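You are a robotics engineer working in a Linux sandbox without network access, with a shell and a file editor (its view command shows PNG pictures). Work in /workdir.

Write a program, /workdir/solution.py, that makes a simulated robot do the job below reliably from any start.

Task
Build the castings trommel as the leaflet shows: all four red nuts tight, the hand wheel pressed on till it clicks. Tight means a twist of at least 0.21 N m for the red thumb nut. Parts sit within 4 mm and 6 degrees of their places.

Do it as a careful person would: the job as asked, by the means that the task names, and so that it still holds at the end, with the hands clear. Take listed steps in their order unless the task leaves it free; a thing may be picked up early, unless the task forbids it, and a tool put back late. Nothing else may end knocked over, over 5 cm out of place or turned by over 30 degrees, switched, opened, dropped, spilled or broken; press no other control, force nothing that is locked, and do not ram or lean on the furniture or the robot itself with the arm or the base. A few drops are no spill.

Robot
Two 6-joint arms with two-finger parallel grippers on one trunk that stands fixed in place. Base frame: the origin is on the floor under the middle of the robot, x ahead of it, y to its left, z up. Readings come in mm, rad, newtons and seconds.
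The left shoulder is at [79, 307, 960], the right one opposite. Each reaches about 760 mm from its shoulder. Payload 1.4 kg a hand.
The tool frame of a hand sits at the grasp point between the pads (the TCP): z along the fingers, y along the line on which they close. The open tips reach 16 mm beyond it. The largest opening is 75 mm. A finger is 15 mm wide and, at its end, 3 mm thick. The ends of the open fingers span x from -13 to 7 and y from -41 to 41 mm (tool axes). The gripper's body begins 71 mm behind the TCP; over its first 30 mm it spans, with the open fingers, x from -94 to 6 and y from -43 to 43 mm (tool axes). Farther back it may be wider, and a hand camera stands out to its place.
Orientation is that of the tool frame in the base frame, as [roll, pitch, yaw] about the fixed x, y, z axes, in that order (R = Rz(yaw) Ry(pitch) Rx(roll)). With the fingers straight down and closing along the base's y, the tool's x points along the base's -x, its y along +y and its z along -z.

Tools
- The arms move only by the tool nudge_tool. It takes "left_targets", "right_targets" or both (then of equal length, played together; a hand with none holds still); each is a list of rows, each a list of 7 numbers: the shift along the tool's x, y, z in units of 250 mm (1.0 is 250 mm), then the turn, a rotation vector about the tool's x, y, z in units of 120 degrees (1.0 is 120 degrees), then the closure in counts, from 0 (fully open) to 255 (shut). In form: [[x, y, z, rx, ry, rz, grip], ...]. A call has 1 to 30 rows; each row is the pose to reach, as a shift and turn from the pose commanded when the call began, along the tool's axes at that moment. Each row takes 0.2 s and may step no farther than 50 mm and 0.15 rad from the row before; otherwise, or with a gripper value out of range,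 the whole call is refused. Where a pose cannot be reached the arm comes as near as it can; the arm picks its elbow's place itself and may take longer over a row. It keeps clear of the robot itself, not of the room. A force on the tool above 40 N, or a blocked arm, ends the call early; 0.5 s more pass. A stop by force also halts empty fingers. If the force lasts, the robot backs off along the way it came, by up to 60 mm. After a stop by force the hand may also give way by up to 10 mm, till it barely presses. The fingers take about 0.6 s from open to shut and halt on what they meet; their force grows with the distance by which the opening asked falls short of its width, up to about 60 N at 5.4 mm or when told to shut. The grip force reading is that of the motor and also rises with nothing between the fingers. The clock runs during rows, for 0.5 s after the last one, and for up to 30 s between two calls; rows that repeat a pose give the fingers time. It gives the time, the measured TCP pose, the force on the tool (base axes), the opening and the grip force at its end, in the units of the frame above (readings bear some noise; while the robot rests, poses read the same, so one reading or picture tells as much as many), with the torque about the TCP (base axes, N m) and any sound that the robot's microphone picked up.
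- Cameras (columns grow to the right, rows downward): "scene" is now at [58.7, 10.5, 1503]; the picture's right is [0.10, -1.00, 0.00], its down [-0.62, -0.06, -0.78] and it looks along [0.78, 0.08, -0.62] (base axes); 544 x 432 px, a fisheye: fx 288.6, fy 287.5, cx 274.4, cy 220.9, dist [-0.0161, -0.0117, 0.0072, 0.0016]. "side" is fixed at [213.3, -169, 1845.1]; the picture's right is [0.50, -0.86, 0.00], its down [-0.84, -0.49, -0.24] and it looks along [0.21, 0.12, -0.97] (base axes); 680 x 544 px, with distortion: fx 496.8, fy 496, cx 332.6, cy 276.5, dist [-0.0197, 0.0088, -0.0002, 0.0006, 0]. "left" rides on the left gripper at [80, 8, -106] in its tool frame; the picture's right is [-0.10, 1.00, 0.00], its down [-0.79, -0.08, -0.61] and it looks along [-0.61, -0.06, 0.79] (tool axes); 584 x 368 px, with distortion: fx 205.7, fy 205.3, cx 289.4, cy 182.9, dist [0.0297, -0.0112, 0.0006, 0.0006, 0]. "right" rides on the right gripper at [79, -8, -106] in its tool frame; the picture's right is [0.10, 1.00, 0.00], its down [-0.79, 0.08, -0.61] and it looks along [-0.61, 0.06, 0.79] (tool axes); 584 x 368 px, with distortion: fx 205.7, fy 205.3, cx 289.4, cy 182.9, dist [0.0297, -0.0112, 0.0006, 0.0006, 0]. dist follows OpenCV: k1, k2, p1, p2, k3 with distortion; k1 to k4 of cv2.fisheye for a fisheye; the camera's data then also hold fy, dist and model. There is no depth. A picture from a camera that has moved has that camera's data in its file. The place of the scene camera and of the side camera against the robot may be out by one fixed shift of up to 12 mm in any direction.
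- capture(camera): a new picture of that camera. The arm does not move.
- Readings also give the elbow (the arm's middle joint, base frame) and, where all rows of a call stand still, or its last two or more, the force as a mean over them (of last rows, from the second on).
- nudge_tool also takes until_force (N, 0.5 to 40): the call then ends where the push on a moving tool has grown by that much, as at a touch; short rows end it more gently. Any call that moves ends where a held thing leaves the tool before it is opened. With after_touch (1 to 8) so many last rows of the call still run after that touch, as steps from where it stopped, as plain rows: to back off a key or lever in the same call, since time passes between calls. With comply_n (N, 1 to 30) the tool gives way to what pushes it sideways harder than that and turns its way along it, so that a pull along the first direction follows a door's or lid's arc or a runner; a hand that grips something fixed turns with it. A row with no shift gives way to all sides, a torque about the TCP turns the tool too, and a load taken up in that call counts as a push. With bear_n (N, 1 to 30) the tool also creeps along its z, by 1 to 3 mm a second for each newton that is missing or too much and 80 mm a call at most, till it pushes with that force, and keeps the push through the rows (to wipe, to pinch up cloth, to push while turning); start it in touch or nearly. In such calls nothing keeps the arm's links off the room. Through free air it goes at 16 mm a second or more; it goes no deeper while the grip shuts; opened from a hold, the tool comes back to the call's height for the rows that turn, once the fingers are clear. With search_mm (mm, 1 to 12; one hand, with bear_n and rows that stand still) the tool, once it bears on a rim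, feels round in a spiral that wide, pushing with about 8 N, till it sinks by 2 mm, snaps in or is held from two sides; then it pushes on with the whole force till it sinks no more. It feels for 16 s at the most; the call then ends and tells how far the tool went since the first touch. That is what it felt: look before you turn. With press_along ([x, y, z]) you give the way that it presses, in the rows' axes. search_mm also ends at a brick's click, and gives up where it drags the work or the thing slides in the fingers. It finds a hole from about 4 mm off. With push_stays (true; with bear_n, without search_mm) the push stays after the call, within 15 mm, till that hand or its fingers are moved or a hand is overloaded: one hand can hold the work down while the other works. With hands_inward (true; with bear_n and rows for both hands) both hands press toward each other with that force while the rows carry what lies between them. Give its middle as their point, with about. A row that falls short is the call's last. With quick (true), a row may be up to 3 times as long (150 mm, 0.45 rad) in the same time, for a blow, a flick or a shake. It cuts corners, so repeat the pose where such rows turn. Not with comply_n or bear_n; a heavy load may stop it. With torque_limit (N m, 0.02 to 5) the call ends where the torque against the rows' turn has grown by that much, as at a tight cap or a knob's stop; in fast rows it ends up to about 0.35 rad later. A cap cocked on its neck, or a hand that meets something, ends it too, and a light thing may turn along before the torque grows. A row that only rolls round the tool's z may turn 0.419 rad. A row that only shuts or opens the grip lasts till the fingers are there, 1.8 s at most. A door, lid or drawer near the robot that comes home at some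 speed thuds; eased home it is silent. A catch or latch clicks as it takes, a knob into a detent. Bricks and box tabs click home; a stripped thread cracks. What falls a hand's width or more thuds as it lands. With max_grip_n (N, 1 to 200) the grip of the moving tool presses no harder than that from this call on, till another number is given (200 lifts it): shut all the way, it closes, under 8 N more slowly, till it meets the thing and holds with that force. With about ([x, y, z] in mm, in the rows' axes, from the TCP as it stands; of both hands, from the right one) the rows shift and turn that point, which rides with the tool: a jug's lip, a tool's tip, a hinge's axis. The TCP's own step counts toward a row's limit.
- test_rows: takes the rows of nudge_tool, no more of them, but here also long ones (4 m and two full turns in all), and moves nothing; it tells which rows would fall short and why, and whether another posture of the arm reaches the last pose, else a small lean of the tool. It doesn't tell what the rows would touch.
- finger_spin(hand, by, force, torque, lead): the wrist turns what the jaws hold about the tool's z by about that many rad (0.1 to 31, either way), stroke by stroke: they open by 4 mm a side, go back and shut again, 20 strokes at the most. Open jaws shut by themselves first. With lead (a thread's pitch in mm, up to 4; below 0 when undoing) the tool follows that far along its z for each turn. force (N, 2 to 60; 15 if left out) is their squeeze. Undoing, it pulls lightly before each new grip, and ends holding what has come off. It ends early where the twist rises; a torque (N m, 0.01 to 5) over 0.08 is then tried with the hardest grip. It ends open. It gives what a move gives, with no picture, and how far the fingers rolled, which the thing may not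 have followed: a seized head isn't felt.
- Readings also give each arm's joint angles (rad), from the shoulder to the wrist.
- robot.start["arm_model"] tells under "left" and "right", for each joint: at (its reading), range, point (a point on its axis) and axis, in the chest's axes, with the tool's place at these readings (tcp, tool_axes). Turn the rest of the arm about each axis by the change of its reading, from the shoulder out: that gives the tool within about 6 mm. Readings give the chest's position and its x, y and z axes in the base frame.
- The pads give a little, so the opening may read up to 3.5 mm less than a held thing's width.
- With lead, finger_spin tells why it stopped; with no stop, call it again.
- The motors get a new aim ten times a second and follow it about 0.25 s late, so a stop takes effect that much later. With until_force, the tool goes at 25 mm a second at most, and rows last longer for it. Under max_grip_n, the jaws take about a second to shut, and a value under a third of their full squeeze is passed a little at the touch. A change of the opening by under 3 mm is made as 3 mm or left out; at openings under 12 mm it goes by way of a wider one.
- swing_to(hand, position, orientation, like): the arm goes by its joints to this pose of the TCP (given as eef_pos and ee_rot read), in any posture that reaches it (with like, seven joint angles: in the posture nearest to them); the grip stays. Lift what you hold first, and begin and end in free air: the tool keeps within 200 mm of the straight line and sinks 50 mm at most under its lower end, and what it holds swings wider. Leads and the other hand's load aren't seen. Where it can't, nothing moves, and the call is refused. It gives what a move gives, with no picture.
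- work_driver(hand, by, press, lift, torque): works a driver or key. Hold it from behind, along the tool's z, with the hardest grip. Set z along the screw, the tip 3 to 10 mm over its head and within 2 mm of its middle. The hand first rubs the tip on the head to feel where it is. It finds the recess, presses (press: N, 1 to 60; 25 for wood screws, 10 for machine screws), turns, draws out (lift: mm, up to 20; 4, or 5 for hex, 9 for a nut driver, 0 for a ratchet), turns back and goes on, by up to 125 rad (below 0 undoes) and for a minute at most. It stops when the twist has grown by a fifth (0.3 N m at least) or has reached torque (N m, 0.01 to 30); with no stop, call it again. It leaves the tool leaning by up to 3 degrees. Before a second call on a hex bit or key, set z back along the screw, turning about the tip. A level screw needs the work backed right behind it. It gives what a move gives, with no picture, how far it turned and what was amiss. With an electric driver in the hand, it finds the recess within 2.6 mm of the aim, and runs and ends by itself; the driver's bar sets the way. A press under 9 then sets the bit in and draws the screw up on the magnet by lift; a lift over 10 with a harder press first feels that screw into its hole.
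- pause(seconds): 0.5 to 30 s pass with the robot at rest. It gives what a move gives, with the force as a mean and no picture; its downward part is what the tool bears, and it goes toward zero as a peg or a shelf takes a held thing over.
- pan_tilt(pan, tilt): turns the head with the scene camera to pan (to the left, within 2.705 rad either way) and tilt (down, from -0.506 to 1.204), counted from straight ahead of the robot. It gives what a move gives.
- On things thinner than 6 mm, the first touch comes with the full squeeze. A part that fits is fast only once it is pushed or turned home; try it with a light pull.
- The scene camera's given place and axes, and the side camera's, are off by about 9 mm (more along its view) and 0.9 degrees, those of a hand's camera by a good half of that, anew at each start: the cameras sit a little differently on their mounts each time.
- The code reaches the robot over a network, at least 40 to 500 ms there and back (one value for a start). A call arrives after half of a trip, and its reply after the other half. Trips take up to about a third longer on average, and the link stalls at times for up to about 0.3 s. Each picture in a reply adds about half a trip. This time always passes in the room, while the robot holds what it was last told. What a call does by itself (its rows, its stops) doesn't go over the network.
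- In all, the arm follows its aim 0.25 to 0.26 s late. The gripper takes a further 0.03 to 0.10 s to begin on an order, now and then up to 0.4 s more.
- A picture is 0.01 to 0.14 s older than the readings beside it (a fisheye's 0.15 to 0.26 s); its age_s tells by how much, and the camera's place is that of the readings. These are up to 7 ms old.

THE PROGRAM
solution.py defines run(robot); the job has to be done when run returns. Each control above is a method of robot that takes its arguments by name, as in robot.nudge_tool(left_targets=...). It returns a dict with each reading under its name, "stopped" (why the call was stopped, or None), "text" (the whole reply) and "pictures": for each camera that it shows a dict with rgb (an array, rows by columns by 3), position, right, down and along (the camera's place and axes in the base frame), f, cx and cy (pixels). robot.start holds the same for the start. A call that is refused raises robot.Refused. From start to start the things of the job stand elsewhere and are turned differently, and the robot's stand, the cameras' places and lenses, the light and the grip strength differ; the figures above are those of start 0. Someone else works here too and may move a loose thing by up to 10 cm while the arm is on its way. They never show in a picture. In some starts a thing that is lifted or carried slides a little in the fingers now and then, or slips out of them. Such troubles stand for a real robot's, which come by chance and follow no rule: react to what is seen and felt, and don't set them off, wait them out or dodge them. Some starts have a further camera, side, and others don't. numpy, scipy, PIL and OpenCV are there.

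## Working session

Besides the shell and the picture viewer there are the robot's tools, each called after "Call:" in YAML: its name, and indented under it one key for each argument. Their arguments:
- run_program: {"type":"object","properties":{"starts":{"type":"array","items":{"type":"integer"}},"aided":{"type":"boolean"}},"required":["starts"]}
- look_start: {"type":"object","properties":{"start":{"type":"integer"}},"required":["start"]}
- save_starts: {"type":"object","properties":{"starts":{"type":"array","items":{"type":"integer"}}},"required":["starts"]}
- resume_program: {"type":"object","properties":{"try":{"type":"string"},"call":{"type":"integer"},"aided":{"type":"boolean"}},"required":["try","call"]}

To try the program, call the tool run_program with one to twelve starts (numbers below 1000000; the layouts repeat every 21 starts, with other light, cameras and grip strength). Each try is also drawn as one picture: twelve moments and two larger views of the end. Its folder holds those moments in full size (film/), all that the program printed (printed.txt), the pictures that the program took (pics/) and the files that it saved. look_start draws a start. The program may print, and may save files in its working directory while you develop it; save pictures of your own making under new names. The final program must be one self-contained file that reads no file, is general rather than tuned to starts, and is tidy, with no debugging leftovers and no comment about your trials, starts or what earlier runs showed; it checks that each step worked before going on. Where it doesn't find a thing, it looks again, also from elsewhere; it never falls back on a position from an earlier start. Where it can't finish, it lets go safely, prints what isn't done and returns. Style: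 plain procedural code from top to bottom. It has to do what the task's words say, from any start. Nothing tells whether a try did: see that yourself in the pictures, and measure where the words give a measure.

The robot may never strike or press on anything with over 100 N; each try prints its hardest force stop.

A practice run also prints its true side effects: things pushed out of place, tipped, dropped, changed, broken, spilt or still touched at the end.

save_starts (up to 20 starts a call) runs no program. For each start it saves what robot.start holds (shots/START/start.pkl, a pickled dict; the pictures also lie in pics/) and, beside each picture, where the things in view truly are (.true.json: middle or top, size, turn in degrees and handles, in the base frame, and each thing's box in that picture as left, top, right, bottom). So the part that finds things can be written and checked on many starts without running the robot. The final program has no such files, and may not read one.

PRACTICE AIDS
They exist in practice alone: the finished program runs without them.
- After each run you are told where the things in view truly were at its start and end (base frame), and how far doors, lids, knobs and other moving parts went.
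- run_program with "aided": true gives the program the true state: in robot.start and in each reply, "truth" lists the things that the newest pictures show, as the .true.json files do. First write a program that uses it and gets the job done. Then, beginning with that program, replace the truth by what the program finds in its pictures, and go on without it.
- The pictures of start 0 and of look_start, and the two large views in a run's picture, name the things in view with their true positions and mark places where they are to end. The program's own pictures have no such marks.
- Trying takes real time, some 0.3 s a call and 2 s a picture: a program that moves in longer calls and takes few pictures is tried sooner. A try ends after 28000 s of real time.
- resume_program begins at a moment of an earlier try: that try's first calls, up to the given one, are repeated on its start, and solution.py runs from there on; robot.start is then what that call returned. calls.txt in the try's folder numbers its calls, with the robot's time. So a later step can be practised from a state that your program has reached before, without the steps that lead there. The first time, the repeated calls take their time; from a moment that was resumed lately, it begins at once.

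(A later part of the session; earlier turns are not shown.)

```bash
cd /workdir && cat src/g_move.py src/h_plan.py src/i_look.py
```

```text
# ---------------------------------------------------------------- keeping clear

FINGER_BALLS = np.array([(x, r, z, r) for z, x0, r, n in ((14.5, -8, 1.5, 3), (9, -12, 1.8, 4), (3, -16, 2.2, 4), (-4, -21, 2.6, 4),
                                                         (-12, -28, 3.3, 5), (-21, -37, 4.7, 5), (-32, -50, 7, 5), (-44, -70, 10, 5))
                         for x in np.linspace(x0 + r, 7.5 - r, n)] + [(x, 12, -60, 14) for x in np.linspace(-86, -4, 5)])
HAND_BALLS = np.array([(x, y, -80, 19) for x in np.linspace(-84, -9, 4) for y in (-28, 0, 28)]
                      + [(-44, 0, -120, 35), (-44, 0, -165, 35), (15, 0, -117, 14), (38, 0, -117, 14), (60, 0, -117, 15), (87, 0, -116, 23)])
LINK_BALLS = [(4, (-65, 0, 0), 40), (3, (-45, 0, 35), 40), (3, (0, 0, 0), 48), (2, (-60, 0, 180), 38), (2, (-60, 0, 110), 38),
              (2, (-20, 0, 20), 65), (1, (0, 0, 170), 42), (1, (0, 0, 90), 42), (1, (0, 0, 0), 62)]
RADII = np.r_[FINGER_BALLS[:, 3], FINGER_BALLS[:, 3], HAND_BALLS[:, 3], [r for _, _, r in LINK_BALLS]]
ROOM = dict(T=np.eye(4), shape=make_shape([('grey', box(-120, 130, -380, 380, 860, 898)), ('grey', box(-90, 70, -70, 70, 0, 1500)),
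                                           ('grey', box(0, 1200, 800, 900, 0, 1500)), ('grey', box(0, 1200, -900, -720, 0, 1500))], 500))


def gaps(points, radii, things, far=40.0):
    """For each ball its distance from the nearest of the things, up to far."""
    flat, r = points.reshape(-1, 3).astype(np.float32), np.broadcast_to(radii, points.shape[:-1]).ravel()
    gap, low, high = np.full(len(flat), far), flat.min(0, initial=1e4), flat.max(0, initial=-1e4)
    for thing in things:
        shape, centre = thing['shape'], centre_of(thing)
        if norm(np.clip(centre, low, high) - centre) < shape['radius'] + far + 65:
            local = apply(inv(thing['T']).astype(np.float32), flat)
            x, y, z = (np.abs(local - np.float32(shape['centre'])) - np.float32(shape['half'])).T
            near = np.flatnonzero(np.maximum(np.maximum(x, y), z) - r < gap)
            for k in np.array_split(near, len(near) // 4000 + 1)[:len(near)]:
                d = np.maximum.reduceat(local[k] @ np.float32(shape['planes'][:, :3].T) - np.float32(shape['walls']), shape['first'], 1)
                gap[k] = np.minimum(gap[k], np.maximum(d[:, 0::2], -d[:, 1::2]).min(1) - r[k])
    return gap.reshape(points.shape[:-1])


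def balls_of(hand, q, opening):
    """The centres of balls that fill the fingers, the hand and the arm, for each row of joint angles."""
    base, tool = frame_errors(hand)
    frames = links(hand, q + joint_errors(q) @ hand['errors'][6:16])
    T, finger = base @ frames[-1] @ tool, FINGER_BALLS[:, :3] + np.multiply.outer(opening, Y)[..., None, :] / 2
    arm = np.stack([apply(base @ frames[k], p) for k, p, _ in LINK_BALLS], 1)
    return np.concatenate([apply(T, finger), apply(T, finger * [1, -1, 1]), apply(T, HAND_BALLS[:, :3]), arm], 1)


def obstacles(*but):
    return [thing for thing in known() if not thing['hand'] and not any(thing is other for other in but)] + [ROOM]


def skin_of(thing):
    points = thing['shape']['points']
    return points[::len(points) // 150 + 1]


def clearance(hand, q, opening, things, carried=None, alone=False):
    """For each row of joint angles, how far the arm and what it carries stay from things, itself and the other arm."""
    balls = balls_of(hand, q, opening)
    gap, big = gaps(balls[:, :-3], RADII[:-3], things).min(1), np.r_[1, 41, np.flatnonzero(RADII > 9)]
    pairs = [(big[:-9], balls[:, -3:], RADII[-3:])]
    if not alone:
        other = other_hand(hand)
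        pairs.append((big, balls_of(other, other['q'][None], other['width'])[:, big], RADII[big]))
    for mine, theirs, radii in pairs:
        gap = np.minimum(gap, (norm(balls[:, mine, None] - theirs[:, None]) - RADII[mine, None] - radii).min((1, 2)))
    if carried:
        skin = apply(true_pose(hand, q) @ carried['local'], skin_of(carried))
        gap = np.minimum(gap, gaps(skin, 0.0, things).min(1))
        gap = np.minimum(gap, (norm(skin[:, ::5, None] - balls[:, None, -6:]) - RADII[-6:]).min((1, 2)))
    return gap


def other_hand(hand):
    return WORLD['hands'][hand is WORLD['hands'][0]]


def joint_room(q):
    """How far the joints are from their limits, and the elbow from being straight."""
    return np.minimum(np.minimum(q - LOWEST, HIGHEST - q).min(-1), 0.5 * (q[..., 2] - ELBOW_BEND - 0.25))


# ---------------------------------------------------------------- moving

SHUT = 0.0
PARKED = np.array([0.35, -0.3, 1.5, 1.2, 0, 0])
BACKLASH = np.array([5, 9, 9, 8, 5, 5]) / 1000
STIFFNESS = np.array([80, 80, 80, 10, 10, 10]) * 1000.0


def call(name, **arguments):
    reply = getattr(WORLD['robot'], name)(**arguments)
    if 't' in reply:
        note_readings(reply)
    return reply


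def play(moves, **options):
    """Plays (hand, poses, openings) together, one row for each pose. Tells whether all the rows ran."""
    count = max(len(poses) for _, poses, _ in moves)
    for first in range(0, count, 30):
        targets = {}
        for hand, poses, openings in moves:
            k = np.arange(first, min(first + 30, count)).clip(0, len(poses) - 1)
            steps, openings = inv(hand['aim']) @ np.asarray(poses)[k], np.broadcast_to(openings, len(poses))[k]
            turns = Rotation.from_matrix(steps[:, :3, :3]).as_rotvec() / (120 * DEG)
            targets[hand['name'] + '_targets'] = np.c_[steps[:, :3, 3] / 250, turns, np.clip(255 - 3.4 * openings, 0, 255)].tolist()
            hand.update(aim=poses[k[-1]], opening=openings[-1])
        reply = call('nudge_tool', **targets, **options)
        if reply['stopped'] or 'out of reach' in reply['text']:
            for hand, _, _ in moves:
                hand['aim'] = plain_pose(hand, hand['q'])
            return False
    return True


def rows_to(start, poses, stride=45.0):
    """The poses, with more put between them where they lie over a stride apart."""
    rows = []
    for A, B in zip([start] + list(poses), poses):
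        d = twist_of(B @ inv(A), A[:3, 3])
        count = int(max(norm(d[:3]) / stride, norm(d[3:]) / 0.14)) + 1
        rows += [between(A, B, (k + 1) / count) for k in range(count)]
    return rows


def follow(hand, q, opening=None, stride=45.0, **options):
    rows = rows_to(hand['aim'], plain_pose(hand, np.clip(q, LOWEST + [0, 0, 0.3, 0, 0, 0], HIGHEST)), stride)
    done = play([(hand, rows, hand['opening'] if opening is None else opening)], **options)
    if hand['holds'] and hand['opening'] == SHUT and hand['width'] < 0.5 * hand['grip'] - 1:
        lose(hand)
    return done


def lose(hand):
    thing = hand['holds']
    suppose(thing, thing['T'], spread(20, 20, 20, 20, 20, 20), hand)
    thing['found'], hand['holds'] = False, None
    raise RuntimeError('the ' + thing['kind'] + ' slipped out of the fingers')


def set_fingers(hand, opening, **options):
    play([(hand, [hand['aim']] * 2, opening)], **options)


def spaced(hand, corners, stride, eased=False):
    """Joint angles along a broken line, about a stride apart for the hand."""
    dense = np.concatenate([np.linspace(a, b, 12) for a, b in zip(corners, corners[1:])])
    poses = plain_pose(hand, dense)
    turns = norm(np.diff(poses[:, :3, :3], axis=0).reshape(-1, 9)) / 2 ** 0.5
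    way = np.r_[0, np.cumsum(np.maximum(norm(np.diff(poses[:, :3, 3], axis=0)), 320 * turns) + 1e-6)]
    steps = np.ones(int(way[-1] / stride) + 1)
    marks = np.cumsum(np.r_[0.35, 0.7, steps[2:], 0.65, 0.3, 0.1] if eased else np.r_[0, steps])
    return np.stack([np.interp(marks / marks[-1] * way[-1], way, column) for column in dense.T], 1)


def route(hand, goal, opening):
    """A clear broken line of joint angles to the goal: straight, or lifted and drawn in at either end."""
    lift, draw, things = np.array([0, -1, 0, 1, 0, 0]), np.array([0, -0.5, 1, -0.5, 0, 0]), obstacles()
    ends = np.array([hand['q'], goal])
    heights = true_pose(hand, ends)[:, 2, 3]
    detours = [np.zeros((2, 6))] + [np.outer(np.maximum(top - heights, 25) / 430, lift) + back * draw
                                    for back in (0, 0.5) for top in (0, 860, 920, 980, 1050, 1130)]
    detours += [np.outer(RANDOM.uniform(0, 0.8, 2), lift) + np.outer(RANDOM.uniform(-0.3, 1, 2), draw) + RANDOM.normal(size=(2, 6)) * 0.15
                for _ in range(40)]
    best = (-14, None)
    for detour in detours:
        corners = np.r_[ends[:1], np.clip(ends + detour, LOWEST + [0.02, 0.02, 0.5, 0.02, 0.02, 0.02], HIGHEST - 0.02), ends[1:]]
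        q = spaced(hand, corners, 16)
        gap, count = clearance(hand, q, opening, things, hand['holds']), np.arange(len(q))
        due = np.minimum(np.minimum(gap[0] + 3 * count, gap[-1] + 3 * count[::-1]) - 1, 24)
        best = max(best, ((gap - due).min(), corners), key=lambda option: option[0])
        if best[0] > -1:
            break
    if best[1] is None:
        raise RuntimeError('no clear way for the ' + hand['name'] + ' arm')
    return best[1]


def travel(hand, goal, opening=None):
    """Takes the arm to these joint angles along a clear way."""
    opening = hand['opening'] if opening is None else opening
    for _ in range(3):
        corners = route(hand, goal, max(opening, hand['width'] * bool(hand['holds'])))
        if follow(hand, np.r_[spaced(hand, corners, 42, eased=True), [goal]], opening):
            return
    raise RuntimeError('the ' + hand['name'] + ' arm was stopped on its way')


def park(hand):
    goal = PARKED * [hand['side'], 1, 1, 1, 1, 1]
    if np.abs(hand['q'] - goal).max() > 0.1:
        travel(hand, goal)


def shifted(T, by):
    return at(*np.moveaxis(by, -1, 0)) @ T


def approach(hand, T, back, stride=9.0, free=True):
    """Brings the tool in a straight line from T + back to T, each joint coming from one side so that its lag is known."""
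    count = int(norm(back) / stride) + 2
    left = np.r_[1, np.linspace(1, 0, count + 1)[:-1], 0.5 / count, 0.15 / count, 0]
    q = joints_for(hand, shifted(T, np.outer(left, back)))
    lag = BACKLASH * np.sign(q[-1] - q[-4] + 1e-9)
    done = follow(hand, q + np.outer(np.minimum(np.arange(len(q)).clip(1) * 1.1 - 2.6, 1), lag), stride=20)
    aim = plain_pose(hand, hand['q'] + lag)
    if done and free:
        hand['aim'] = aim
    return done


def glide(hand, T, stride=10.0, opening=None):
    """Moves the tool in a straight line from where it is to T."""
    q = joints_for(hand, np.array([hand['T']] + rows_to(hand['T'], [between(hand['T'], T, 0.06), T], stride)))
    return follow(hand, q[1:] + np.clip(4 * np.diff(q, axis=0), -BACKLASH, BACKLASH), opening)


def miss_of(T, goal):
    return twist_of(goal @ inv(T), T[:3, 3])


# ---------------------------------------------------------------- choosing grasps

DOWN = ry(PI)
TILTS = np.arange(-30, 61, 10)


def pinches(frames, width, depth, tilts=TILTS, flips=(0, PI), gap=7.0, cost=0.0, most=16.0, aside=0.0):
    """Grasps that close along each frame's y and come along its z, tilted about y, with the tips at most depth beyond it."""
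    return [dict(G=F @ rz(flip) @ ry(-a) @ at(aside, 0, reach - 16), width=width, gap=min(gap, (75 - width) / 2),
                 cost=cost + 0.5 * (a - 0.25) ** 2)
            for F in frames for flip in flips for a in np.multiply(tilts, DEG)
            for reach in [np.clip((depth - 7.5 * abs(np.sin(a)) - aside * np.sin(a)) / max(np.cos(a), 0.1), 2, most)]]


def pan_grasps(half):
    return (pinches([at(0, y, 27) @ DOWN for y in (-25, 0, 25)], 2 * half, 9, flips=[0])
            + pinches([at(half - 0.9, y, 27) @ DOWN for y in (-20, 0, 20)], 1.8, 9, cost=0.3)
            + pinches([at(x, 54.1, 27) @ rz(PI / 2) @ DOWN for x in (-8, 0, 8)], 1.8, 9, cost=0.3))


GRASPS = dict(
    stand=pinches([at(0, 0, 10) @ rz(PI / 2) @ DOWN], 30, 5.5, flips=[0])
    + pinches([at(0, 42, 34) @ rz(PI / 2) @ DOWN], 30, 13, cost=3)
    + pinches([at(x, 42, 42) @ DOWN for x in (-8, 8)], 22, 14, np.arange(-40, 71, 10), cost=3.5, most=12),
    nut=pinches([at(0, 0, 11.5) @ rz(PI / 2) @ DOWN], 27.6, 7, flips=[0], gap=6),
    roller=pinches([ry(PI / 2)], 36, 17.5, flips=[0], gap=6, aside=5.5, most=17),
    post=pinches([at(0, 0, 82) @ DOWN], 18, 20, np.arange(-20, 91, 10), flips=[0], most=12, aside=3),
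    black_pan=pan_grasps(30), orange_pan=pan_grasps(30), white_pan=pan_grasps(20.5),
    brush=pinches([at(x, 9, 13) @ DOWN for x in (-3, 0, 3)], 22, 6.5),
    drum=pinches([at(51, 0, 90) @ ry(-PI / 2) @ rz(PI / 2)], 10, 3.5, np.arange(-20, 21, 10), gap=9),
    hopper=pinches([at(-8, 0, 112) @ DOWN], 56, 30, np.arange(-90, 91, 15), most=12, gap=9)
    + pinches([at(0, 0, 91) @ rz(a) @ at(24) @ DOWN for a in (PI / 2, -PI / 2)], 60, 30, np.arange(-135, 136, 15), most=12, cost=1.5)
    + pinches([at(-4, 0, z) @ rz(a) @ DOWN for a in (0, PI / 2) for z in (20, 45)], 18, 30, np.arange(-150, 151, 15), most=8, cost=2),
    wheel=pinches([at(0, 0, 20) @ DOWN], 54.4, 12, np.arange(-30, 56, 5), flips=[0], gap=8, most=12))


def spins(count):
    return rz(np.arange(count) * 2 * PI / count)


ALIKE = dict(stand=spins(2), nut=spins(6), roller=np.r_[spins(36), spins(36) @ rx(PI)], post=spins(24), drum=spins(36), wheel=spins(24),
             black_pan=spins(2), orange_pan=spins(2), white_pan=spins(2), brush=spins(1), hopper=spins(1))


def way_back(tools, length=45.0):
    """The way by which open fingers leave a grasp: up and back, square to the line on which they close."""
    way, closing = Z - tools[..., :3, 2], tools[..., :3, 1]
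    return length * unit(way - (way * closing).sum(-1, keepdims=True) * closing)


def strain(hand, tools):
    """A cost for each tool pose that grows near the joints' limits, and is endless beyond them."""
    room = joint_room(joints_for(hand, tools))
    return np.where(room > 0.04, 40 * np.maximum(0.3 - room, 0) ** 2, np.inf)


def tool_costs(hand, tools, openings, lift, things, limit=400):
    """A cost for each tool pose from its reach and its room, there, on the way back and when lifted."""
    shape, tools = tools.shape[:-2], tools.reshape(-1, 4, 4)
    openings, back = np.broadcast_to(openings, shape).ravel(), way_back(tools)
    stations = np.array([shifted(tools, by + 0 * back) for by in (0, 0.3 * back, back, 0.5 * lift, lift)])
    costs = strain(hand, stations[::2]).max(0)
    costs[np.argsort(costs)[limit:]] = np.inf
    for k, station in enumerate(stations):
        alive = np.flatnonzero(costs < np.inf)
        if len(alive):
            gap = clearance(hand, joints_for(hand, station[alive]), openings[alive], things[:len(things) - (k > 2)], alone=True)
            costs[alive] += np.where(gap > 0.3, 0.06 * np.maximum((5, 6, 12, 6, 8)[k] - gap, 0) ** 2 / (1 + k), np.inf)
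    return costs.reshape(shape)


def opening_for(grasp, slant):
    return min(grasp['width'] + 2 * grasp['gap'] + 20 * abs(slant), 75)


def pick_costs(hand, thing, T, grasps, slant=0.0):
    """Costs and tool poses for taking the thing at T: rows for its like turns, columns for the grasps."""
    tools = T @ ALIKE[thing['kind']][:, None] @ np.array([g['G'] for g in grasps]) @ at(z=9) @ rx(slant) @ at(z=-9)
    openings = [opening_for(g, slant) for g in grasps]
    costs = tool_costs(hand, tools, openings, 35 * Z, obstacles(thing) + [dict(shape=thing['shape'], T=T)])
    return costs + [g['cost'] for g in grasps] + 12 * abs(slant), tools


def place_costs(hand, thing, goals, lift, grasps):
    """Costs for setting the thing down from goal + lift: rows for the goals, which look alike, columns for the grasps."""
    tools = goals[:, None] @ np.array([g['G'] for g in grasps])
    return tool_costs(hand, tools, [g['width'] + 4 for g in grasps], lift, obstacles(thing) + [ROOM])


def best_picks(hand, thing, slants):
    """For each grasp the cost and the tool pose of its best way to take the thing where it is."""
    options = [pick_costs(hand, thing, thing['T'], GRASPS[thing['kind']], slant) for slant in slants]
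    costs, tools = (np.concatenate(part) for part in zip(*options))
    return costs.min(0), tools[costs.argmin(0), np.arange(costs.shape[1])]


def free_spots(thing, count):
    """Poses in which the thing could stand free on level ground: upright, or lying as it does now."""
    skin, front = skin_of(thing), the('table')['T'][0, 3]
    rests = [np.eye(4)] if thing['T'][2, 2] > 0.9 else [np.eye(4), pose(thing['T'])]
    rests = np.array([at(*-apply(R, thing['shape']['centre'])[:2], -apply(R, thing['shape']['points'])[:, 2].min()) @ R for R in rests])
    x, y, yaw = RANDOM.uniform((front + 20, -450, -PI), (600, 550, PI), (count, 3)).T
    spots = at(x, y, ground_under(np.c_[x, y, 0 * x + TABLE])) @ rz(yaw) @ rests[np.arange(count) % len(rests)]
    points = apply(spots, skin[::3])
    level = np.ptp(ground_under(points + 5 * unit(points - points.mean(1, keepdims=True))), axis=1) == 0
    level &= points[..., 0].min(1) > front + 10
    spots, points = spots[level], points[level]
    points[..., 2] = np.maximum(points[..., 2], ground_under(points) + 9)
    on_bed = (np.abs(apply(inv(the('bed')['T']), points)[..., :2]) < (160, 100)).all(-1).any(1)
    return spots[(gaps(points, 0.0, obstacles(thing)).min(1) > 8) & ~on_bed]


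def stopover(thing, picks, places):
    """The best (cost, hand, grasp number, spot) for setting the thing down where a hand can take it on to its place."""
    kind, spots = thing['kind'], free_spots(thing, 1500)[:300]
    grasps, turns = GRASPS[kind], ALIKE[kind][::max(len(ALIKE[kind]) // 12, 1)]
    legs = [[(hand, k, costs[k]) for hand, costs in zip(WORLD['hands'], leg) for k in [np.argsort(costs)[:min(14, (costs < np.inf).sum())]]
             if len(k)] for leg in (picks, places)]
    if not (legs[0] and legs[1] and len(spots)):
        return np.inf, None, None, None
    rough = sum(np.min([(strain(hand, spots[:, None, None] @ turns[:, None] @ np.array([grasps[i]['G'] for i in k])) + costs).min((1, 2))
                        for hand, k, costs in leg], 0) for leg in legs)
    best = (np.inf, None, None, None)
    for n in np.argsort(rough)[:25]:
        if rough[n] < best[0] - 0.5:
            first, second = (min(((pick_costs(hand, thing, spots[n], [grasps[i] for i in k])[0].min(0) + costs, hand, k)
                                  for hand, k, costs in leg), key=lambda option: option[0].min()) for leg in legs)
            option = (first[0].min() + second[0].min(), first[1], first[2][first[0].argmin()], spots[n])
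            best = min(best, option, key=lambda option: option[0])
    return best


def plan_transfer(thing, goals, lift):
    """Which hand takes the thing and how, and where it first sets it down if no grasp serves at both ends."""
    grasps, hands = GRASPS[thing['kind']], WORLD['hands']
    places = np.array([place_costs(hand, thing, goals, lift, grasps).min(0) for hand in hands])
    for slants in ([0], [0, 0.2, -0.2, 0.4, -0.4]):
        picks, tools = (np.array(part) for part in zip(*[best_picks(hand, thing, slants) for hand in hands]))
        h, k = np.unravel_index((picks + places).argmin(), picks.shape)
        best = (picks[h, k] + places[h, k], hands[h], k, None)
        if best[0] < 4:
            break
    if best[0] > 6:
        cost, *rest = stopover(thing, picks, places)
        best = min(best, (cost + 4, *rest), key=lambda option: option[0])
    cost, hand, k, spot = best
    if cost == np.inf:
        raise RuntimeError('no grasp takes the ' + thing['kind'] + ' to its place')
    tool, like = inv(thing['T']) @ tools[int(hand is hands[1]), k], ALIKE[thing['kind']] @ grasps[k]['G']
    G = like[(like[:, :3, :3] * tool[:3, :3]).sum((1, 2)).argmax()]
    return dict(grasps[k], hand=hand, tool=tool, G=G, opening=opening_for(grasps[k], angle(G[:3, 1], tool[:3, 1])), spot=spot, total=cost, number=k)


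# ---------------------------------------------------------------- looking

KIT = ['drum', 'orange_pan', 'black_pan', 'wheel', 'brush'] + ['roller'] * 4 + ['nut'] * 4 + ['post'] * 2 + ['white_pan', 'hopper', 'stand', 'stand']
NUDGED = spread(2, 2, 1, 2, 2, 3)


def look(camera):
    """Takes a picture and learns from the fingers and the landmarks in it how the camera sits. Returns the view."""
    picture, hand = call('capture', camera=camera['name'])['pictures'][camera['name']], camera['hand']
    view = dict(make_view(picture, camera['name']), camera=camera, T=camera['T'])
    if hand and not hand['holds'] and hand['width'] > 30 and hand['looks'] < 7:
        measure(view, hand['parts'][:2], 0.5, rough=3)
        hand['looks'] += 1
    marks = [thing for thing in things_of(*LANDMARKS) if in_picture(view, pixels(view, apply(thing['T'], skin_of(thing)))).mean() > 0.15]
    if marks and min(np.trace(doubt(thing, camera)[:3, :3]) for thing in marks) > 4 ** 2:
        measure(view, marks, 0.25, rough=8)
    for thing in marks:
        if not hand or norm(centre_of(thing) - camera['T'][:3, 3]) < 560:
            measure(view, [thing], 0.3, rough=1.5 if thing['kind'] == 'bed' else 3)
    return view


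def look_from_above(hand, bearing, reach, tilt=0.0, roll=0.0):
    q = plain_joints(hand, at(*hand['shoulder']) @ rz(bearing) @ at(reach, 0, 45) @ ry(PI - tilt) @ rz(roll))
    travel(hand, np.clip(q, LOWEST + 0.05, HIGHEST - 0.05), 75.0)
    keep_view(look(hand['camera']))


def survey(hand):
    """Looks at the bed and at the hand's own side of the table from several places."""
    side, to_bed = hand['side'], the('bed')['T'][:3, 3] - hand['shoulder']
    park(other_hand(hand))
    for place in ((np.arctan2(to_bed[1], to_bed[0]), 350), (0, 450, 0.26, 0.5 * side), (0.55 * side, 380, 0.1, -0.4 * side), (0.15 * side, 250)):
        look_from_above(hand, *place)


def fresh_clues():
    for view in WORLD['views']:
        view['T'] = the('bed')['T'] @ view['from_bed'] if view['camera']['hand'] else view['camera']['T']
    return [clues(view) for view in WORLD['views']]


def find_in_holder(thing):
    """Looks for a roller in the cradles, or a post on the pegs."""
    holders = dict(roller=[the('left_board')['T'] @ at(*p, 29) @ ry(PI / 2) for p in CRADLES],
                   post=[the('right_board')['T'] @ at(*p, BOARD) for p in POST_PEGS])
    for T in holders.get(thing['kind'], []):
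        if all(norm(other['T'][:3, 3] - T[:3, 3]) > 15 for other in known()):
            T, C, fit = examine(thing['shape'], T, spread(2, 2, 1, 2, 2, 2), WORLD['views'])
            if fit > 0.28:
                suppose(thing, T, C + spread(1, 1, 1, 1, 1, 1), the('bed'))
                return True
    return False


def take_stock():
    """Finds the bed and all the parts."""
    for hand in WORLD['hands']:
        hand.update(aim=plain_pose(hand, hand['q']), looks=0)
        follow(hand, spaced(hand, [hand['q'], np.r_[hand['q'][0], PARKED[1:]], PARKED * [hand['side'], 1, 1, 1, 1, 1]], 40))
    call('pan_tilt', pan=0.1, tilt=1.05)
    call('pause', seconds=0.5)
    view = make_view(call('capture', camera='scene')['pictures']['scene'], 'scene')
    WORLD['head'] = view['camera'] = add_camera('scene', view['given'], spread(7, 7, 10, 0.6, 0.6, 0.6))
    if not find_landmarks(view):
        raise RuntimeError('the bed and the two boards were not found')
    for thing in things_of(*LANDMARKS):
        measure(view, [thing], 0.25, rough=2)
    for hand in WORLD['hands'][::-1]:
        survey(hand)
    all_clues, front = fresh_clues(), the('table')['T'][0, 3]
    for thing in WORLD['things']:
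        if not (thing['found'] or find_in_holder(thing)):
            board = the('left_board' if thing['kind'] in ('drum', 'hopper', 'stand', 'roller') else 'right_board')
            find(thing, all_clues, (front + 250, board['T'][1, 3], 0), (250, 300, PI))


def find_again(thing):
    """Searches new pictures for a thing that is not where it was."""
    thing['found'], WORLD['views'], front = False, [], the('table')['T'][0, 3]
    for hand in WORLD['hands']:
        park(hand)
    keep_view(look(WORLD['head']))
    areas = [(np.r_[thing['T'][:2, 3], 0], (130, 130, PI))] * thing['T'][:2, 3].any().item() + [((front + 260, 50, 0), (260, 680, PI))]
    for hand in [None] + sorted(WORLD['hands'], key=lambda hand: -hand['side'] * thing['T'][1, 3]):
        if hand:
            survey(hand)
        all_clues = fresh_clues()
        if find_in_holder(thing) or any(find(thing, all_clues, *area) for area in areas):
            return
    raise RuntimeError('the ' + thing['kind'] + ' was not found')
```

```bash
cd /workdir && cat src/j_act.py src/k_job.py dev/harness.py dev/x2.py build.sh lg.sh
```

```text
# ---------------------------------------------------------------- taking and setting

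def fit_of(thing, goal):
    """How far the thing is from the nearest like turn of the goal: a shift and a turn."""
    goals = goal @ (spins(72) if thing['kind'] in ROUND else ALIKE[thing['kind']])
    goals = np.r_[goals, goals @ rx(PI)] if thing['kind'] == 'roller' else goals
    nearest = goals[(goals[:, :3, :3] * thing['T'][:3, :3]).sum((1, 2)).argmax()]
    return twist_of(thing['T'] @ inv(nearest), nearest[:3, 3])


ROUND = ('nut', 'roller', 'post', 'drum', 'wheel')


def take_hold(thing, hand, G):
    """The fingers have shut on the thing, which squares it to their pads."""
    off = twist_of(inv(hand['T']) @ thing['T'] @ G, 9 * Z) * [1, 0, 1, 0, 1, 0]
    suppose(thing, hand['T'] @ twist(off, 9 * Z) @ inv(G), in_fingers(thing, hand, 1.2, 1.5), hand, hand)
    hand.update(holds=thing, grip=hand['width'])


def in_fingers(thing, hand, slide, turn):
    """The covariance of a held thing that may slide and turn between the pads."""
    A = recentre(apply(hand['T'], 9 * Z), centre_of(thing))
    return A @ turned(spread(slide, 0.3 * slide, slide, 0.6 * turn, turn, 0.6 * turn), hand['T']) @ A.T


def let_go(hand, by=5.0):
    thing = hand['holds']
    set_fingers(hand, min(hand['width'] + by + 1, 75))
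    hand['holds'] = None
    suppose(thing, thing['T'], spread(1, 1, 1, 1.5, 1.5, 1.5), thing)


def back_off(hand):
    glide(hand, shifted(hand['T'], way_back(hand['T'])))


def pick_up(thing, plan):
    hand, opening = plan['hand'], plan['opening']
    park(other_hand(hand))
    tool = thing['T'] @ plan['tool']
    travel(hand, joints_for(hand, shifted(tool, way_back(tool))), opening)
    if not measure(look(hand['camera']), [thing], 0.3, NUDGED)['good']:
        thing['found'] = False
        raise RuntimeError('the ' + thing['kind'] + ' is not where it was')
    level_out(thing)
    tool = thing['T'] @ plan['tool']
    approach(hand, shifted(tool, way_back(tool, 20)), way_back(tool, 20))
    approach(hand, tool, way_back(tool, 20), free=False)
    note('at grasp', miss=inv(tool)[:3, :3] @ (hand['T'] - tool)[:3, 3])
    set_fingers(hand, SHUT)
    note('shut', width=hand['width'], due=plan['width'])
    if abs(hand['width'] + 1 - plan['width']) > 4:
        set_fingers(hand, opening)
        back_off(hand)
        raise RuntimeError('the fingers missed the ' + thing['kind'])
    take_hold(thing, hand, plan['G'])
    glide(hand, shifted(hand['T'], 40 * Z), 8)


def watch(thing, bases, slide=0.5, turn=1.0):
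    """Measures the held thing and what it goes onto in one picture."""
    hand = thing['hand']
    view = look(hand['camera'])
    for base in bases:
        if base['kind'] not in LANDMARKS:
            measure(view, [base], 0.3)
    for scale in (1, 5):
        if measure(view, [thing], 0.3, in_fingers(thing, hand, slide * scale, turn * scale))['good']:
            return True
    return False


def wiggle(hand, start, end, radius, count):
    """Goes from one tool pose to another in widening circles about the line between them."""
    axis = unit((end - start)[:3, 3])
    across, share = unit(np.cross(axis, hand['T'][:3, 3] - hand['shoulder'])), (np.arange(count) + 1) / count
    phase, size = RANDOM.uniform(0, 2 * PI) + np.arange(count) * PI / 3, np.linspace(*radius, count)
    circles = size[:, None] * (np.outer(np.cos(phase), across) + np.outer(np.sin(phase), np.cross(axis, across)))
    q = joints_for(hand, shifted(np.array([between(start, end, s) for s in share]), circles))
    return follow(hand, q + np.clip(3 * np.gradient(q, axis=0), -BACKLASH, BACKLASH))


def set_down(thing, base, places, axis, entry, G):
    """Brings the held thing along the axis into one of its like places on the base; they first meet at the entry's height."""
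    hand = thing['hand']
    lift = base['T'][:3, :3] @ axis * (entry + 22)
    costs = place_costs(hand, thing, base['T'] @ places, lift, [dict(G=g, width=hand['width']) for g in (inv(thing['local']), G)])
    place = places[np.minimum(costs, 1000).sum(1).argmin()]

    def tool_at(height):
        return base['T'] @ shifted(place, axis * height) @ inv(thing['local'])

    def offset():
        return (inv(base['T']) @ thing['T'] - place)[:3, 3]

    travel(hand, joints_for(hand, tool_at(entry + 22)))
    watch(thing, [base], 1.5, 4)
    approach(hand, tool_at(entry + 7), unit(lift) * 14)
    for attempt in range(6):
        watch(thing, [base])
        note('hover', off=offset())
        approach(hand, tool_at(entry - 6), unit(lift) * 16, 5, free=False)
        note('peck', off=offset() - axis * entry)
        if offset() @ axis > entry - 3:
            wiggle(hand, tool_at(entry - 4), tool_at(entry - 6), (0.5, 3 + attempt * 0.5), 18)
            note('wiggle', off=offset() - axis * entry)
        if offset() @ axis < entry - 3:
            break
        approach(hand, tool_at(entry + 4), unit(lift) * 10)
    else:
        raise RuntimeError('the ' + thing['kind'] + ' does not go in')
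    wiggle(hand, tool_at(entry - 6), tool_at(-3), (0.7, 0.7), int(entry / 6) + 4)
    note('down', off=offset())
    wiggle(hand, tool_at(-4), tool_at(-5), (1.5, 0.3), 9)
    note('seated', off=offset())
    watch(thing, [base], 1, 2)
    note('seen', off=offset())
    let_go(hand)
    back_off(hand)
    good = measure(look(hand['camera']), [thing], 0.3)['good']
    note('left', good=good, fit=fit_of(thing, base['T'] @ place) / [1, 1, 1, DEG, DEG, DEG])


def fetch(thing, base, place, axis, entry):
    """Takes the thing in a grasp with which it can go to its place. Returns the like places and the grasp."""
    places = place @ (spins(24) if thing['kind'] == 'nut' else ALIKE[thing['kind']])
    for _ in range(4):
        if not thing['found']:
            find_again(thing)
        plan = plan_transfer(thing, base['T'] @ places, base['T'][:3, :3] @ axis * (entry + 22))
        note('plan ' + thing['kind'], hand=plan['hand']['name'], cost=plan['total'], k=plan['number'], spot=plan['spot'] is not None)
        pick_up(thing, plan)
        if plan['spot'] is None:
            return places, plan['G']
        set_down(thing, the('bed'), inv(the('bed')['T']) @ plan['spot'] @ ALIKE[thing['kind']], Z, 8, plan['G'])
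    raise RuntimeError('the ' + thing['kind'] + ' could not be brought within reach')


def mount(thing, base, place, axis, entry):
    places, G = fetch(thing, base, place, axis, entry)
    set_down(thing, base, places, axis, entry, G)
    thing['place'] = place


# ---------------------------------------------------------------- the job

STEPS = ([('stand', at(*p, 13.8), 28) for p in STUDS] + [('nut', at(*p, 25.8), 16) for p in STUDS]
         + [('roller', at(x, y, 58.4) @ ry(PI / 2), 26) for x in (85, -85) for y in (42, -42)]
         + [('black_pan', at(-33.9, 0, 13.8), 5), ('orange_pan', at(33.9, 0, 13.8), 5), ('white_pan', at(126.2, 0, 13.8), 5)]
         + [('post', at(*p, 13.8), 126) for p in RODS] + [('brush', at(0, 67.2, 107.8), 32)] + [('nut', at(*p, 123.8), 16) for p in RODS]
         + [('drum', at(-90, 0, 115.5) @ ry(PI / 2), 7), ('wheel', at(102, 0, 115.5) @ ry(PI / 2), 12), ('hopper', at(-124.8, 0, 13.8), 24)])


# ======== dev harness
import pickle, os, time, sys, traceback, glob
DEV = dict(n=0, f=open('log.txt', 'w', buffering=1), snaps=open('snaps.pkl', 'wb'), t=0, t0=time.time(), pending=None, truth=[], fits=[])
np.set_printoptions(precision=1, suppress=True, linewidth=200)
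cv2.setNumThreads(1)
START = int(os.getcwd().split('start')[-1].split('_')[0])
def note(tag, **k):
    DEV['f'].write('%4d %5.0f %s %s\n' % (DEV['n'], DEV['t'], tag, ' '.join('%s=%s' % (a, '%.2f' % b if isinstance(b, float) else b) for a, b in k.items())))
def _flush():
    p = DEV['pending']
    if p:
        p.update(cam=p['cam']['T'], things=[(t['kind'], t['T'], bool(t['hand'])) for t in known()], hands=[(h['T'], h['width'], h['q'], h['errors']) for h in WORLD['hands']], fits=DEV['fits'])
        pickle.dump(p, DEV['snaps']); DEV['snaps'].flush()
        note('  .pic', c=p['name'], f=' '.join('%s:%.2f(%.1f)' % f for f in DEV['fits']))
    DEV.update(pending=None, fits=[])
_call = call
def call(name, **k):
    _flush()
    r = _call(name, **k); DEV['n'] += 1; DEV['t'] = r.get('t', DEV['t'])
    if r.get('stopped') or 'out of reach' in r['text'] or any(w in r['text'] for w in ('sound', 'click', 'thud', 'crack')) or name == 'finger_spin' or 'search_mm' in k:
        note('!! ' + name, stopped=r.get('stopped'), text=' | '.join(l for l in r['text'].split('\n') if not any(l.startswith(a) for a in ('left_', 'right_', 'chest', 't:', 'head'))))
    if name == 'capture':
        pic = r['pictures'][k['camera']]
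        cam = WORLD.get('head', dict(T=None)) if k['camera'] == 'scene' else WORLD['hands'][k['camera'] == 'right']['camera']
        DEV['pending'] = dict(n=DEV['n'], name=k['camera'], cam=cam, truth=r.get('truth'), pic={a: b for a, b in pic.items() if a != 'rgb'}, png=cv2.imencode('.png', pic['rgb'], [16, 1])[1])
    else:
        pickle.dump(dict(n=DEV['n'], call=name, k=k, r={a: b for a, b in r.items() if a not in ('pictures', 'truth')}, q=[h['q'] for h in WORLD['hands']], aim=[h.get('aim') for h in WORLD['hands']]), DEV['snaps'])
    return r
_measure = measure
def measure(view, group, *a, **k):
    f = _measure(view, group, *a, **k)
    DEV['fits'].append((group[0].get('kind', 'fing')[:5] + '+' * (len(group) > 1), f['score'], norm(f['d'][:3])))
    return f
def checkpoint(tag):
    _flush(); keep = {k: v for k, v in WORLD.items() if k not in ('robot', 'views')}
    pickle.dump(keep, open('cp_%d.pkl' % DEV['n'], 'wb')); note('== ' + tag, real='%.0f' % (time.time() - DEV['t0']), cpu='%.0f' % time.process_time())
def begin(robot, resume=None):
    WORLD['robot'] = robot
    if robot.start.get('t', 1) > 0:
        WORLD.update(pickle.load(open(resume, 'rb'))); DEV['n'] = int(resume.split('cp_')[-1][:-4])
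        for t in WORLD['things']: t['shape'] = SHAPES[t['kind']]
        return True
    add_hands(robot.start)
    for kind in ['table', 'leaflet', *LANDMARKS] + KIT: add_thing(kind)
    take_stock()
    note('found', r=' '.join('%s%s' % (t['kind'][:3], '%.0f' % (100 * max(r[0] for r in t['results'])) if t.get('results') else '') + '?' * (not t['found']) for t in WORLD['things']))
    checkpoint('stock')
def tried(f, *a, times=2):
    for _ in range(times):
        try:
            r = f(*a); checkpoint('done'); return r
        except RuntimeError as e:
            note('ERROR', e=e); checkpoint('error')
            if any(h['holds'] for h in WORLD['hands']): raise
def do(i):
    kind, place, entry = STEPS[i]; t = [t for t in things_of(kind) if t['place'] is None][0]
    tried(mount, t, the('bed'), place, Z, entry); return t
def run(robot):
    try: experiment(robot)
    except Exception: note('CRASH', e=traceback.format_exc())
    _flush(); DEV['snaps'].close()
def sync(hand): hand['aim'] = plain_pose(hand, hand['q']); hand['opening'] = hand['width'] if not hand['holds'] else SHUT
def hover(t, i):
    kind, place, entry = STEPS[i]; bed = the('bed')
    places, G = tried(fetch, t, bed, place, Z, entry); hand = t['hand']
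    costs = place_costs(hand, t, bed['T'] @ places, Z * (entry + 22), [dict(G=G, width=hand['width'])]); note('costs', c=costs[:, 0])
    ok = np.isfinite(costs[:, 0]) * 1.0; place = places[(2 * ok + np.roll(ok, 1) + np.roll(ok, -1) + .5 * np.roll(ok, 2) + .5 * np.roll(ok, -2) - np.minimum(costs[:, 0], 9) * .1).argmax() if kind == 'nut' else costs[:, 0].argmin()]
    tool_at = lambda h, a=0, d=0: bed['T'] @ shifted(place, Z * h + d) @ rz(a) @ inv(t['local'])
    off = lambda: (inv(bed['T']) @ t['T'] - place)[:3, 3]
    travel(hand, joints_for(hand, tool_at(entry + 22))); watch(t, [bed], 1.5, 4)
    approach(hand, tool_at(entry + 7), Z * 14); watch(t, [bed]); note('hover', off=off()); checkpoint('hover')
    return hand, bed, entry, tool_at, off
def search(hand, t, off, mm=5, n=8):
    r = call('nudge_tool', **{hand['name'] + '_targets': [[0] * 6 + [255]] * 2}, bear_n=n, search_mm=mm, press_along=(-hand['T'][2, :3]).tolist())
    note('searched', off=off(), f=np.array(r[hand['name'] + '_force'])); watch(t, [the('bed')], 1, 3); note('seen', off=off(), tilt=t['T'][:2, 2] / DEG)
    sync(hand); set_fingers(hand, SHUT); note('still', off=off())
def search_test(i, d):
    t = [t for t in things_of(STEPS[i][0]) if t['place'] is None][0]
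    hand, bed, entry, tool_at, off = hover(t, i)
    approach(hand, tool_at(entry + 2, 0, np.array(d)), Z * 12); note('hover', off=off()); search(hand, t, off, 6)
    if off()[2] > 4 and off()[2] < entry - 3: wiggle(hand, hand['T'], tool_at(-3), (0.7, 0.7), int(entry / 6) + 4); note('down', off=off())
    T = hand['T']; let_go(hand); note('opened', moved=(hand['T'] - T)[:3, 3]); T = hand['T']; back_off(hand); note('backed', miss=(hand['T'] - T)[:3, 3] - way_back(T)); sync(hand)
    measure(look(hand['camera']), [t], 0.3); note('left', fit=fit_of(t, bed['T'] @ STEPS[i][1]) / [1, 1, 1, DEG, DEG, DEG]); t['place'] = STEPS[i][1]; checkpoint('done')
def press_q(hand, F): return jacobian(hand, hand['q'])[:3].T @ F / STIFFNESS
def nut_test(i, vertical, seek=True):
    if vertical: GRASPS['nut'] = GRASPS['nut'][3:4]
    t = min(things_of('nut'), key=lambda t: norm(t['T'][:2, 3] - (380, -250)))
    hand, bed, entry, tool_at, off = hover(t, i)
    approach(hand, tool_at(entry + 3), Z * 12); note('hover', off=off())
    if seek: search(hand, t, off, 4, 5)
    else:
        approach(hand, tool_at(entry - 3), Z * 16, 5, free=False); note('peck', off=off()); watch(t, [bed]); note('seen', off=off())
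        follow(hand, [joints_for(hand, tool_at(off()[2])) + press_q(hand, -2.5 * Z)] * 2); note('pressed', off=off()); watch(t, [bed]); note('seen', off=off())
    checkpoint('on')
    if not vertical:
        for a in range(8):
            h = off()[2]
            follow(hand, joints_for(hand, np.array([tool_at(h, b) for b in np.linspace(.52 * (a > 0), -.52, 9)])) + press_q(hand, -2 * Z)); note('turned', off=off(), tq=hand['torque'] * 100, w=hand['width'])
            h = off()[2]; follow(hand, joints_for(hand, np.array([tool_at(h, -.52)] * 2)))
            watch(t, [bed]); note('seen', off=off(), tilt=t['T'][:2, 2] / DEG)
            h = off()[2]; set_fingers(hand, 39); look(hand['camera']); follow(hand, joints_for(hand, np.array([tool_at(h, b) for b in np.linspace(-.52, .52, 9)]))); set_fingers(hand, SHUT); note('regrip', off=off(), w=hand['width'])
    else:
        for by in (6.28, 6.28, 12, 25, 31):
            r = call('finger_spin', hand=hand['name'], by=by, lead=1.5, torque=0.3); sync(hand)
            note('spun', off=off(), w=hand['width']); watch(t, [bed], 2, 10); note('seen', off=off())
def body_probe(robot):
    WORLD['robot'] = robot; add_hands(robot.start); out = []
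    for hand in WORLD['hands']:
        hand.update(aim=plain_pose(hand, hand['q']), looks=0)
        follow(hand, spaced(hand, [hand['q'], np.r_[hand['q'][0], PARKED[1:]], PARKED * [hand['side'], 1, 1, 1, 1, 1]], 40))
    rng = np.random.default_rng(START)
    for n in range(700):
        hand = WORLD['hands'][n % 2]
        while True:
            T = at(rng.uniform(150, 330), hand['side'] * rng.uniform(-150, 560), rng.uniform(750, 950)) @ rz(rng.uniform(-PI, PI)) @ ry(PI - rng.uniform(0, 1.2)) @ rz(rng.uniform(-PI, PI))
            poses = np.array([shifted(T, X * d) for d in range(200, -1, -20)]); q = plain_joints(hand, poses); ok = joint_room(q) > 0.03
            if ok[:6].all() and ok.sum() == np.argmin(np.r_[ok, False]) and balls_of(hand, q[ok][-1:], 50.0)[0, :-6, 0].min() < 200: break
        steps = inv(hand['aim']) @ poses[ok]
        try: r = robot.test_rows(**{hand['name'] + '_targets': np.c_[steps[:, :3, 3] / 250, Rotation.from_matrix(steps[:, :3, :3]).as_rotvec() / (120 * DEG), np.zeros(len(steps))].tolist()})
        except robot.Refused as e: r = dict(text='REF ' + str(e))
        out.append((n % 2, q[ok], r['text']))
    pickle.dump(out, open('probe.pkl', 'wb'))
def bed_test(d):
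    hand, bed = WORLD['hands'][0], the('bed'); park(other_hand(hand))
    tools = bed['T'] @ at(*SOCKET, 33) @ spins(4) @ DOWN; tool = tools[strain(hand, tools).argmin()]
    travel(hand, joints_for(hand, shifted(tool, Z * 50)), 50); look(hand['camera']); approach(hand, tool, Z * 30); set_fingers(hand, SHUT); T0 = hand['T']
    for k in range(1, 9):
        follow(hand, joints_for(hand, np.array([shifted(tool, np.array(d) * k / 8)])), stride=8); r = call('pause', seconds=0.5); note('pull', moved=(hand['T'] - T0)[:3, 3], f=np.array(r['left_force']), tilt=logr(hand['T'] @ inv(T0)) / DEG)
    follow(hand, [hand['q']], stride=20); set_fingers(hand, 60); glide(hand, shifted(hand['T'], 100 * Z))
def experiment(robot):
    if START == 12: return body_probe(robot)
    begin(robot)
    if START == 33:
        for i in (0, 1, 4, 5, 6, 7, 16): do(i)
    if START == 54: search_test(18, (0, 0, 0)); search_test(11, (2, 1, 0)); search_test(1, (-2, 2, 0))
    if START == 75: do(1); nut_test(3, False, False)
    if START == 96: search_test(1, (2, -2, 0)); nut_test(3, False)
    if START == 16: do(1); nut_test(3, True)
    if START == 37: do(1); nut_test(3, True, False)
    if START == 58: do(12); nut_test(15, True)
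    if START == 117: do(11); do(12); do(13); nut_test(15, False, False)
    if START == 138: bed_test((-200, -40, 0))
    if START == 159: do(9); do(10); do(8)
#!/bin/bash
cd /workdir; cat src/[a-k]_*.py dev/harness.py "$@" > solution.py; python3 -m py_compile solution.py && wc -l solution.py
#!/bin/bash
# lg.sh RUN START [from] [width]
awk -v f=${3:-23} '$1>=f || /Error/' /workdir/runs/$1_start$2/log.txt | grep -v '^  File\|^    \+[~^a-z]\|\.pic\|^$\|Traceback\|== ' | sed 's/| \(left\|right\) joints allow[^]]*\]//g; s/  */ /g' | cut -c1-${4:-250}
```

```bash
cd /workdir && for s in 37 75 117; do echo "--- $s"; ./lg.sh 010 $s 23 200 | tail -48; done
```

```text
--- 37
 26 60 at grasp miss=[ 0.4 0.2 -0.1]
 27 62 shut width=29.30 due=30
 32 71 hover off=[-1.3 -2.4 33.8]
 33 74 peck off=[-0. -0.1 -6. ]
 34 76 down off=[-2.3 0. 5.2]
 35 79 seated off=[-1.5 0.9 5.6]
 36 79 seen off=[-1.3 0.8 5.8]
 39 82 left good=True fit=[ 0.2 1.3 6.1 2.1 -2.6 -1.2]
 39 82 ERROR e=no grasp takes the nut to its place
 39 82 ERROR e=no grasp takes the nut to its place
TypeError: cannot unpack non-iterable NoneType object
--- 75
 26 69 at grasp miss=[-0.2 -0.3 0.1]
 27 70 shut width=21.50 due=22
 33 85 hover off=[-1.4 1.1 30.7]
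 34 88 peck off=[-0.3 -1.4 -8.8]
 35 90 down off=[2.3 1.3 7.2]
 36 93 seated off=[0.1 2.3 6.5]
 37 93 seen off=[1. 1.7 6.6]
 40 97 left good=True fit=[ 0.6 -0.8 4.2 -5.4 0.2 1.5]
 40 97 plan nut hand=left cost=1.51 k=7 spot=False
 44 106 at grasp miss=[0.7 1.7 1. ]
 45 108 shut width=27.40 due=27.60
 46 110 costs c=[inf inf inf inf inf inf 1.7 inf inf inf inf inf inf inf inf inf inf inf inf inf inf inf 0.9 inf]
 50 117 hover off=[-3.4 -2. 18.9]
 51 120 hover off=[ 0.2 0.8 19.1]
 52 122 peck off=[ 0.5 -0.5 17. ]
 53 122 seen off=[ 0.4 -0.3 16.8]
 54 124 pressed off=[-1.7 -0.6 15.4]
 55 124 seen off=[-1.1 -0.7 15.2]
 56 127 turned off=[-2.6 -3.6 14.1] tq=[-40. -54. 244.] w=27.40
 58 128 seen off=[-3.3 -2.1 14.8] tilt=[ 3.7 -2.7]
 62 134 regrip off=[ 0.1 -1.1 14.3] w=26.80
 63 136 turned off=[-3.4 -2.4 12.8] tq=[ -22. -154. 218.] w=26.80
 65 138 seen off=[-3.5 -3.2 8.7] tilt=[ 0.9 -0.1]
 69 144 regrip off=[-1. 0.5 8.6] w=26.80
 70 146 turned off=[-5.3 -2. 7.2] tq=[ -57. -139. 190.] w=26.80
 72 147 seen off=[-5.2 -0.2 8.3] tilt=[ 1.3 -0.4]
 76 153 regrip off=[-1.6 3.9 7.4] w=27.20
 77 156 turned off=[-3.9 -3.1 6.7] tq=[ -25. -200. 261.] w=27.20
 79 157 seen off=[-4.4 -0.8 7.8] tilt=[ 2.3 -1.2]
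 83 163 regrip off=[-2. 4.4 7.3] w=27.90
 84 166 turned off=[-3.5 -3.1 6.7] tq=[ 14. -117. 240.] w=26.80
 86 167 seen off=[-5.6 -0.2 7.3] tilt=[ 2.5 -2.1]
 90 173 regrip off=[ 6.3 9.5 12.4] w=0.00
RuntimeError: the nut slipped out of the fingers
--- 117
 51 125 down off=[-1.1 1.6 2.4]
 52 128 seated off=[-3.5 2.7 2.5]
 53 128 seen off=[-0.4 0.9 1.2]
 56 131 left good=True fit=[1.2 0. 0.9 0.3 0.4 0.1]
 56 131 plan post hand=left cost=0.27 k=7 spot=False
 60 141 at grasp miss=[ 1.9 -1. 0.9]
 61 143 shut width=16.80 due=18
 66 150 hover off=[ -1.3 -0.6 128.7]
 67 153 peck off=[-0.6 -2.2 -8.1]
 68 158 down off=[0.3 0.3 1.8]
 69 161 seated off=[-0.2 1.1 2.2]
 70 161 seen off=[-0.6 -0. 2.1]
 73 164 left good=True fit=[ 0.1 0.5 1.8 0.2 0. -0. ]
 73 164 plan brush hand=right cost=1.67 k=18 spot=False
 78 180 at grasp miss=[-0.1 -1.3 -0.2]
 79 181 shut width=20.60 due=22
 84 189 hover off=[ 0.8 1.8 38.1]
 85 192 peck off=[ 0.5 -0. -9.5]
 86 195 down off=[-1.1 1.2 4.9]
 87 197 seated off=[-0.9 1.6 4.3]
 88 197 seen off=[-1.4 1.4 4.2]
 91 201 left good=True fit=[ 1.3 -0.2 2.6 0.1 1.3 0.1]
 91 201 plan nut hand=left cost=0.70 k=6 spot=False
 96 216 at grasp miss=[-1. -0.5 0. ]
 97 217 shut width=28.10 due=27.60
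 98 219 costs c=[0.2 0.3 0.4 0.4 0.4 0.7 2.4 inf inf inf inf inf inf inf inf inf inf inf inf inf inf inf 1.6 0.4]
 102 225 hover off=[-2.7 -2.3 18. ]
 103 227 hover off=[-0.4 -0.3 17.8]
 104 230 peck off=[ 1.3 0.4 17. ]
 105 230 seen off=[ 1.3 0.7 16.8]
 106 232 pressed off=[-0.8 -0.6 14.8]
 107 232 seen off=[-0.7 -0.7 14.7]
 108 234 turned off=[-0.6 0.6 13.1] tq=[ 0. -12. 8.] w=28.10
 110 235 seen off=[ 0.4 0.5 15.2] tilt=[0.1 0.6]
 114 241 regrip off=[ 0.4 -0. 16. ] w=26.70
 115 244 turned off=[ 0.4 0.1 16.1] tq=[ 0. 30. 11.] w=26.70
 117 245 seen off=[-2. 0.3 11.5] tilt=[-0. -0.4]
 121 251 regrip off=[ 0.8 0.7 12.4] w=28.10
 122 253 turned off=[-0.4 0.4 12.1] tq=[-2. 5. 16.] w=27.80
 124 254 seen off=[-0.8 0.2 10.1] tilt=[0.2 0.1]
 128 260 regrip off=[ 0.2 0.5 11.8] w=28.10
 129 262 turned off=[ 3.7 5.4 19.5] tq=[-9. 5. 16.] w=28.10
 131 263 seen off=[-1.4 0.8 10.2] tilt=[ 0.6 -0.4]
 135 269 regrip off=[ 0.7 0.8 11.3] w=26.40
 136 272 turned off=[ 2.4 3.3 14.9] tq=[ -9. -20. 10.] w=26.40
 138 272 seen off=[ 0.4 0.4 10. ] tilt=[-0. -0.5]
 142 278 regrip off=[-0.9 2.6 12. ] w=0.00
RuntimeError: the nut slipped out of the fingers
```

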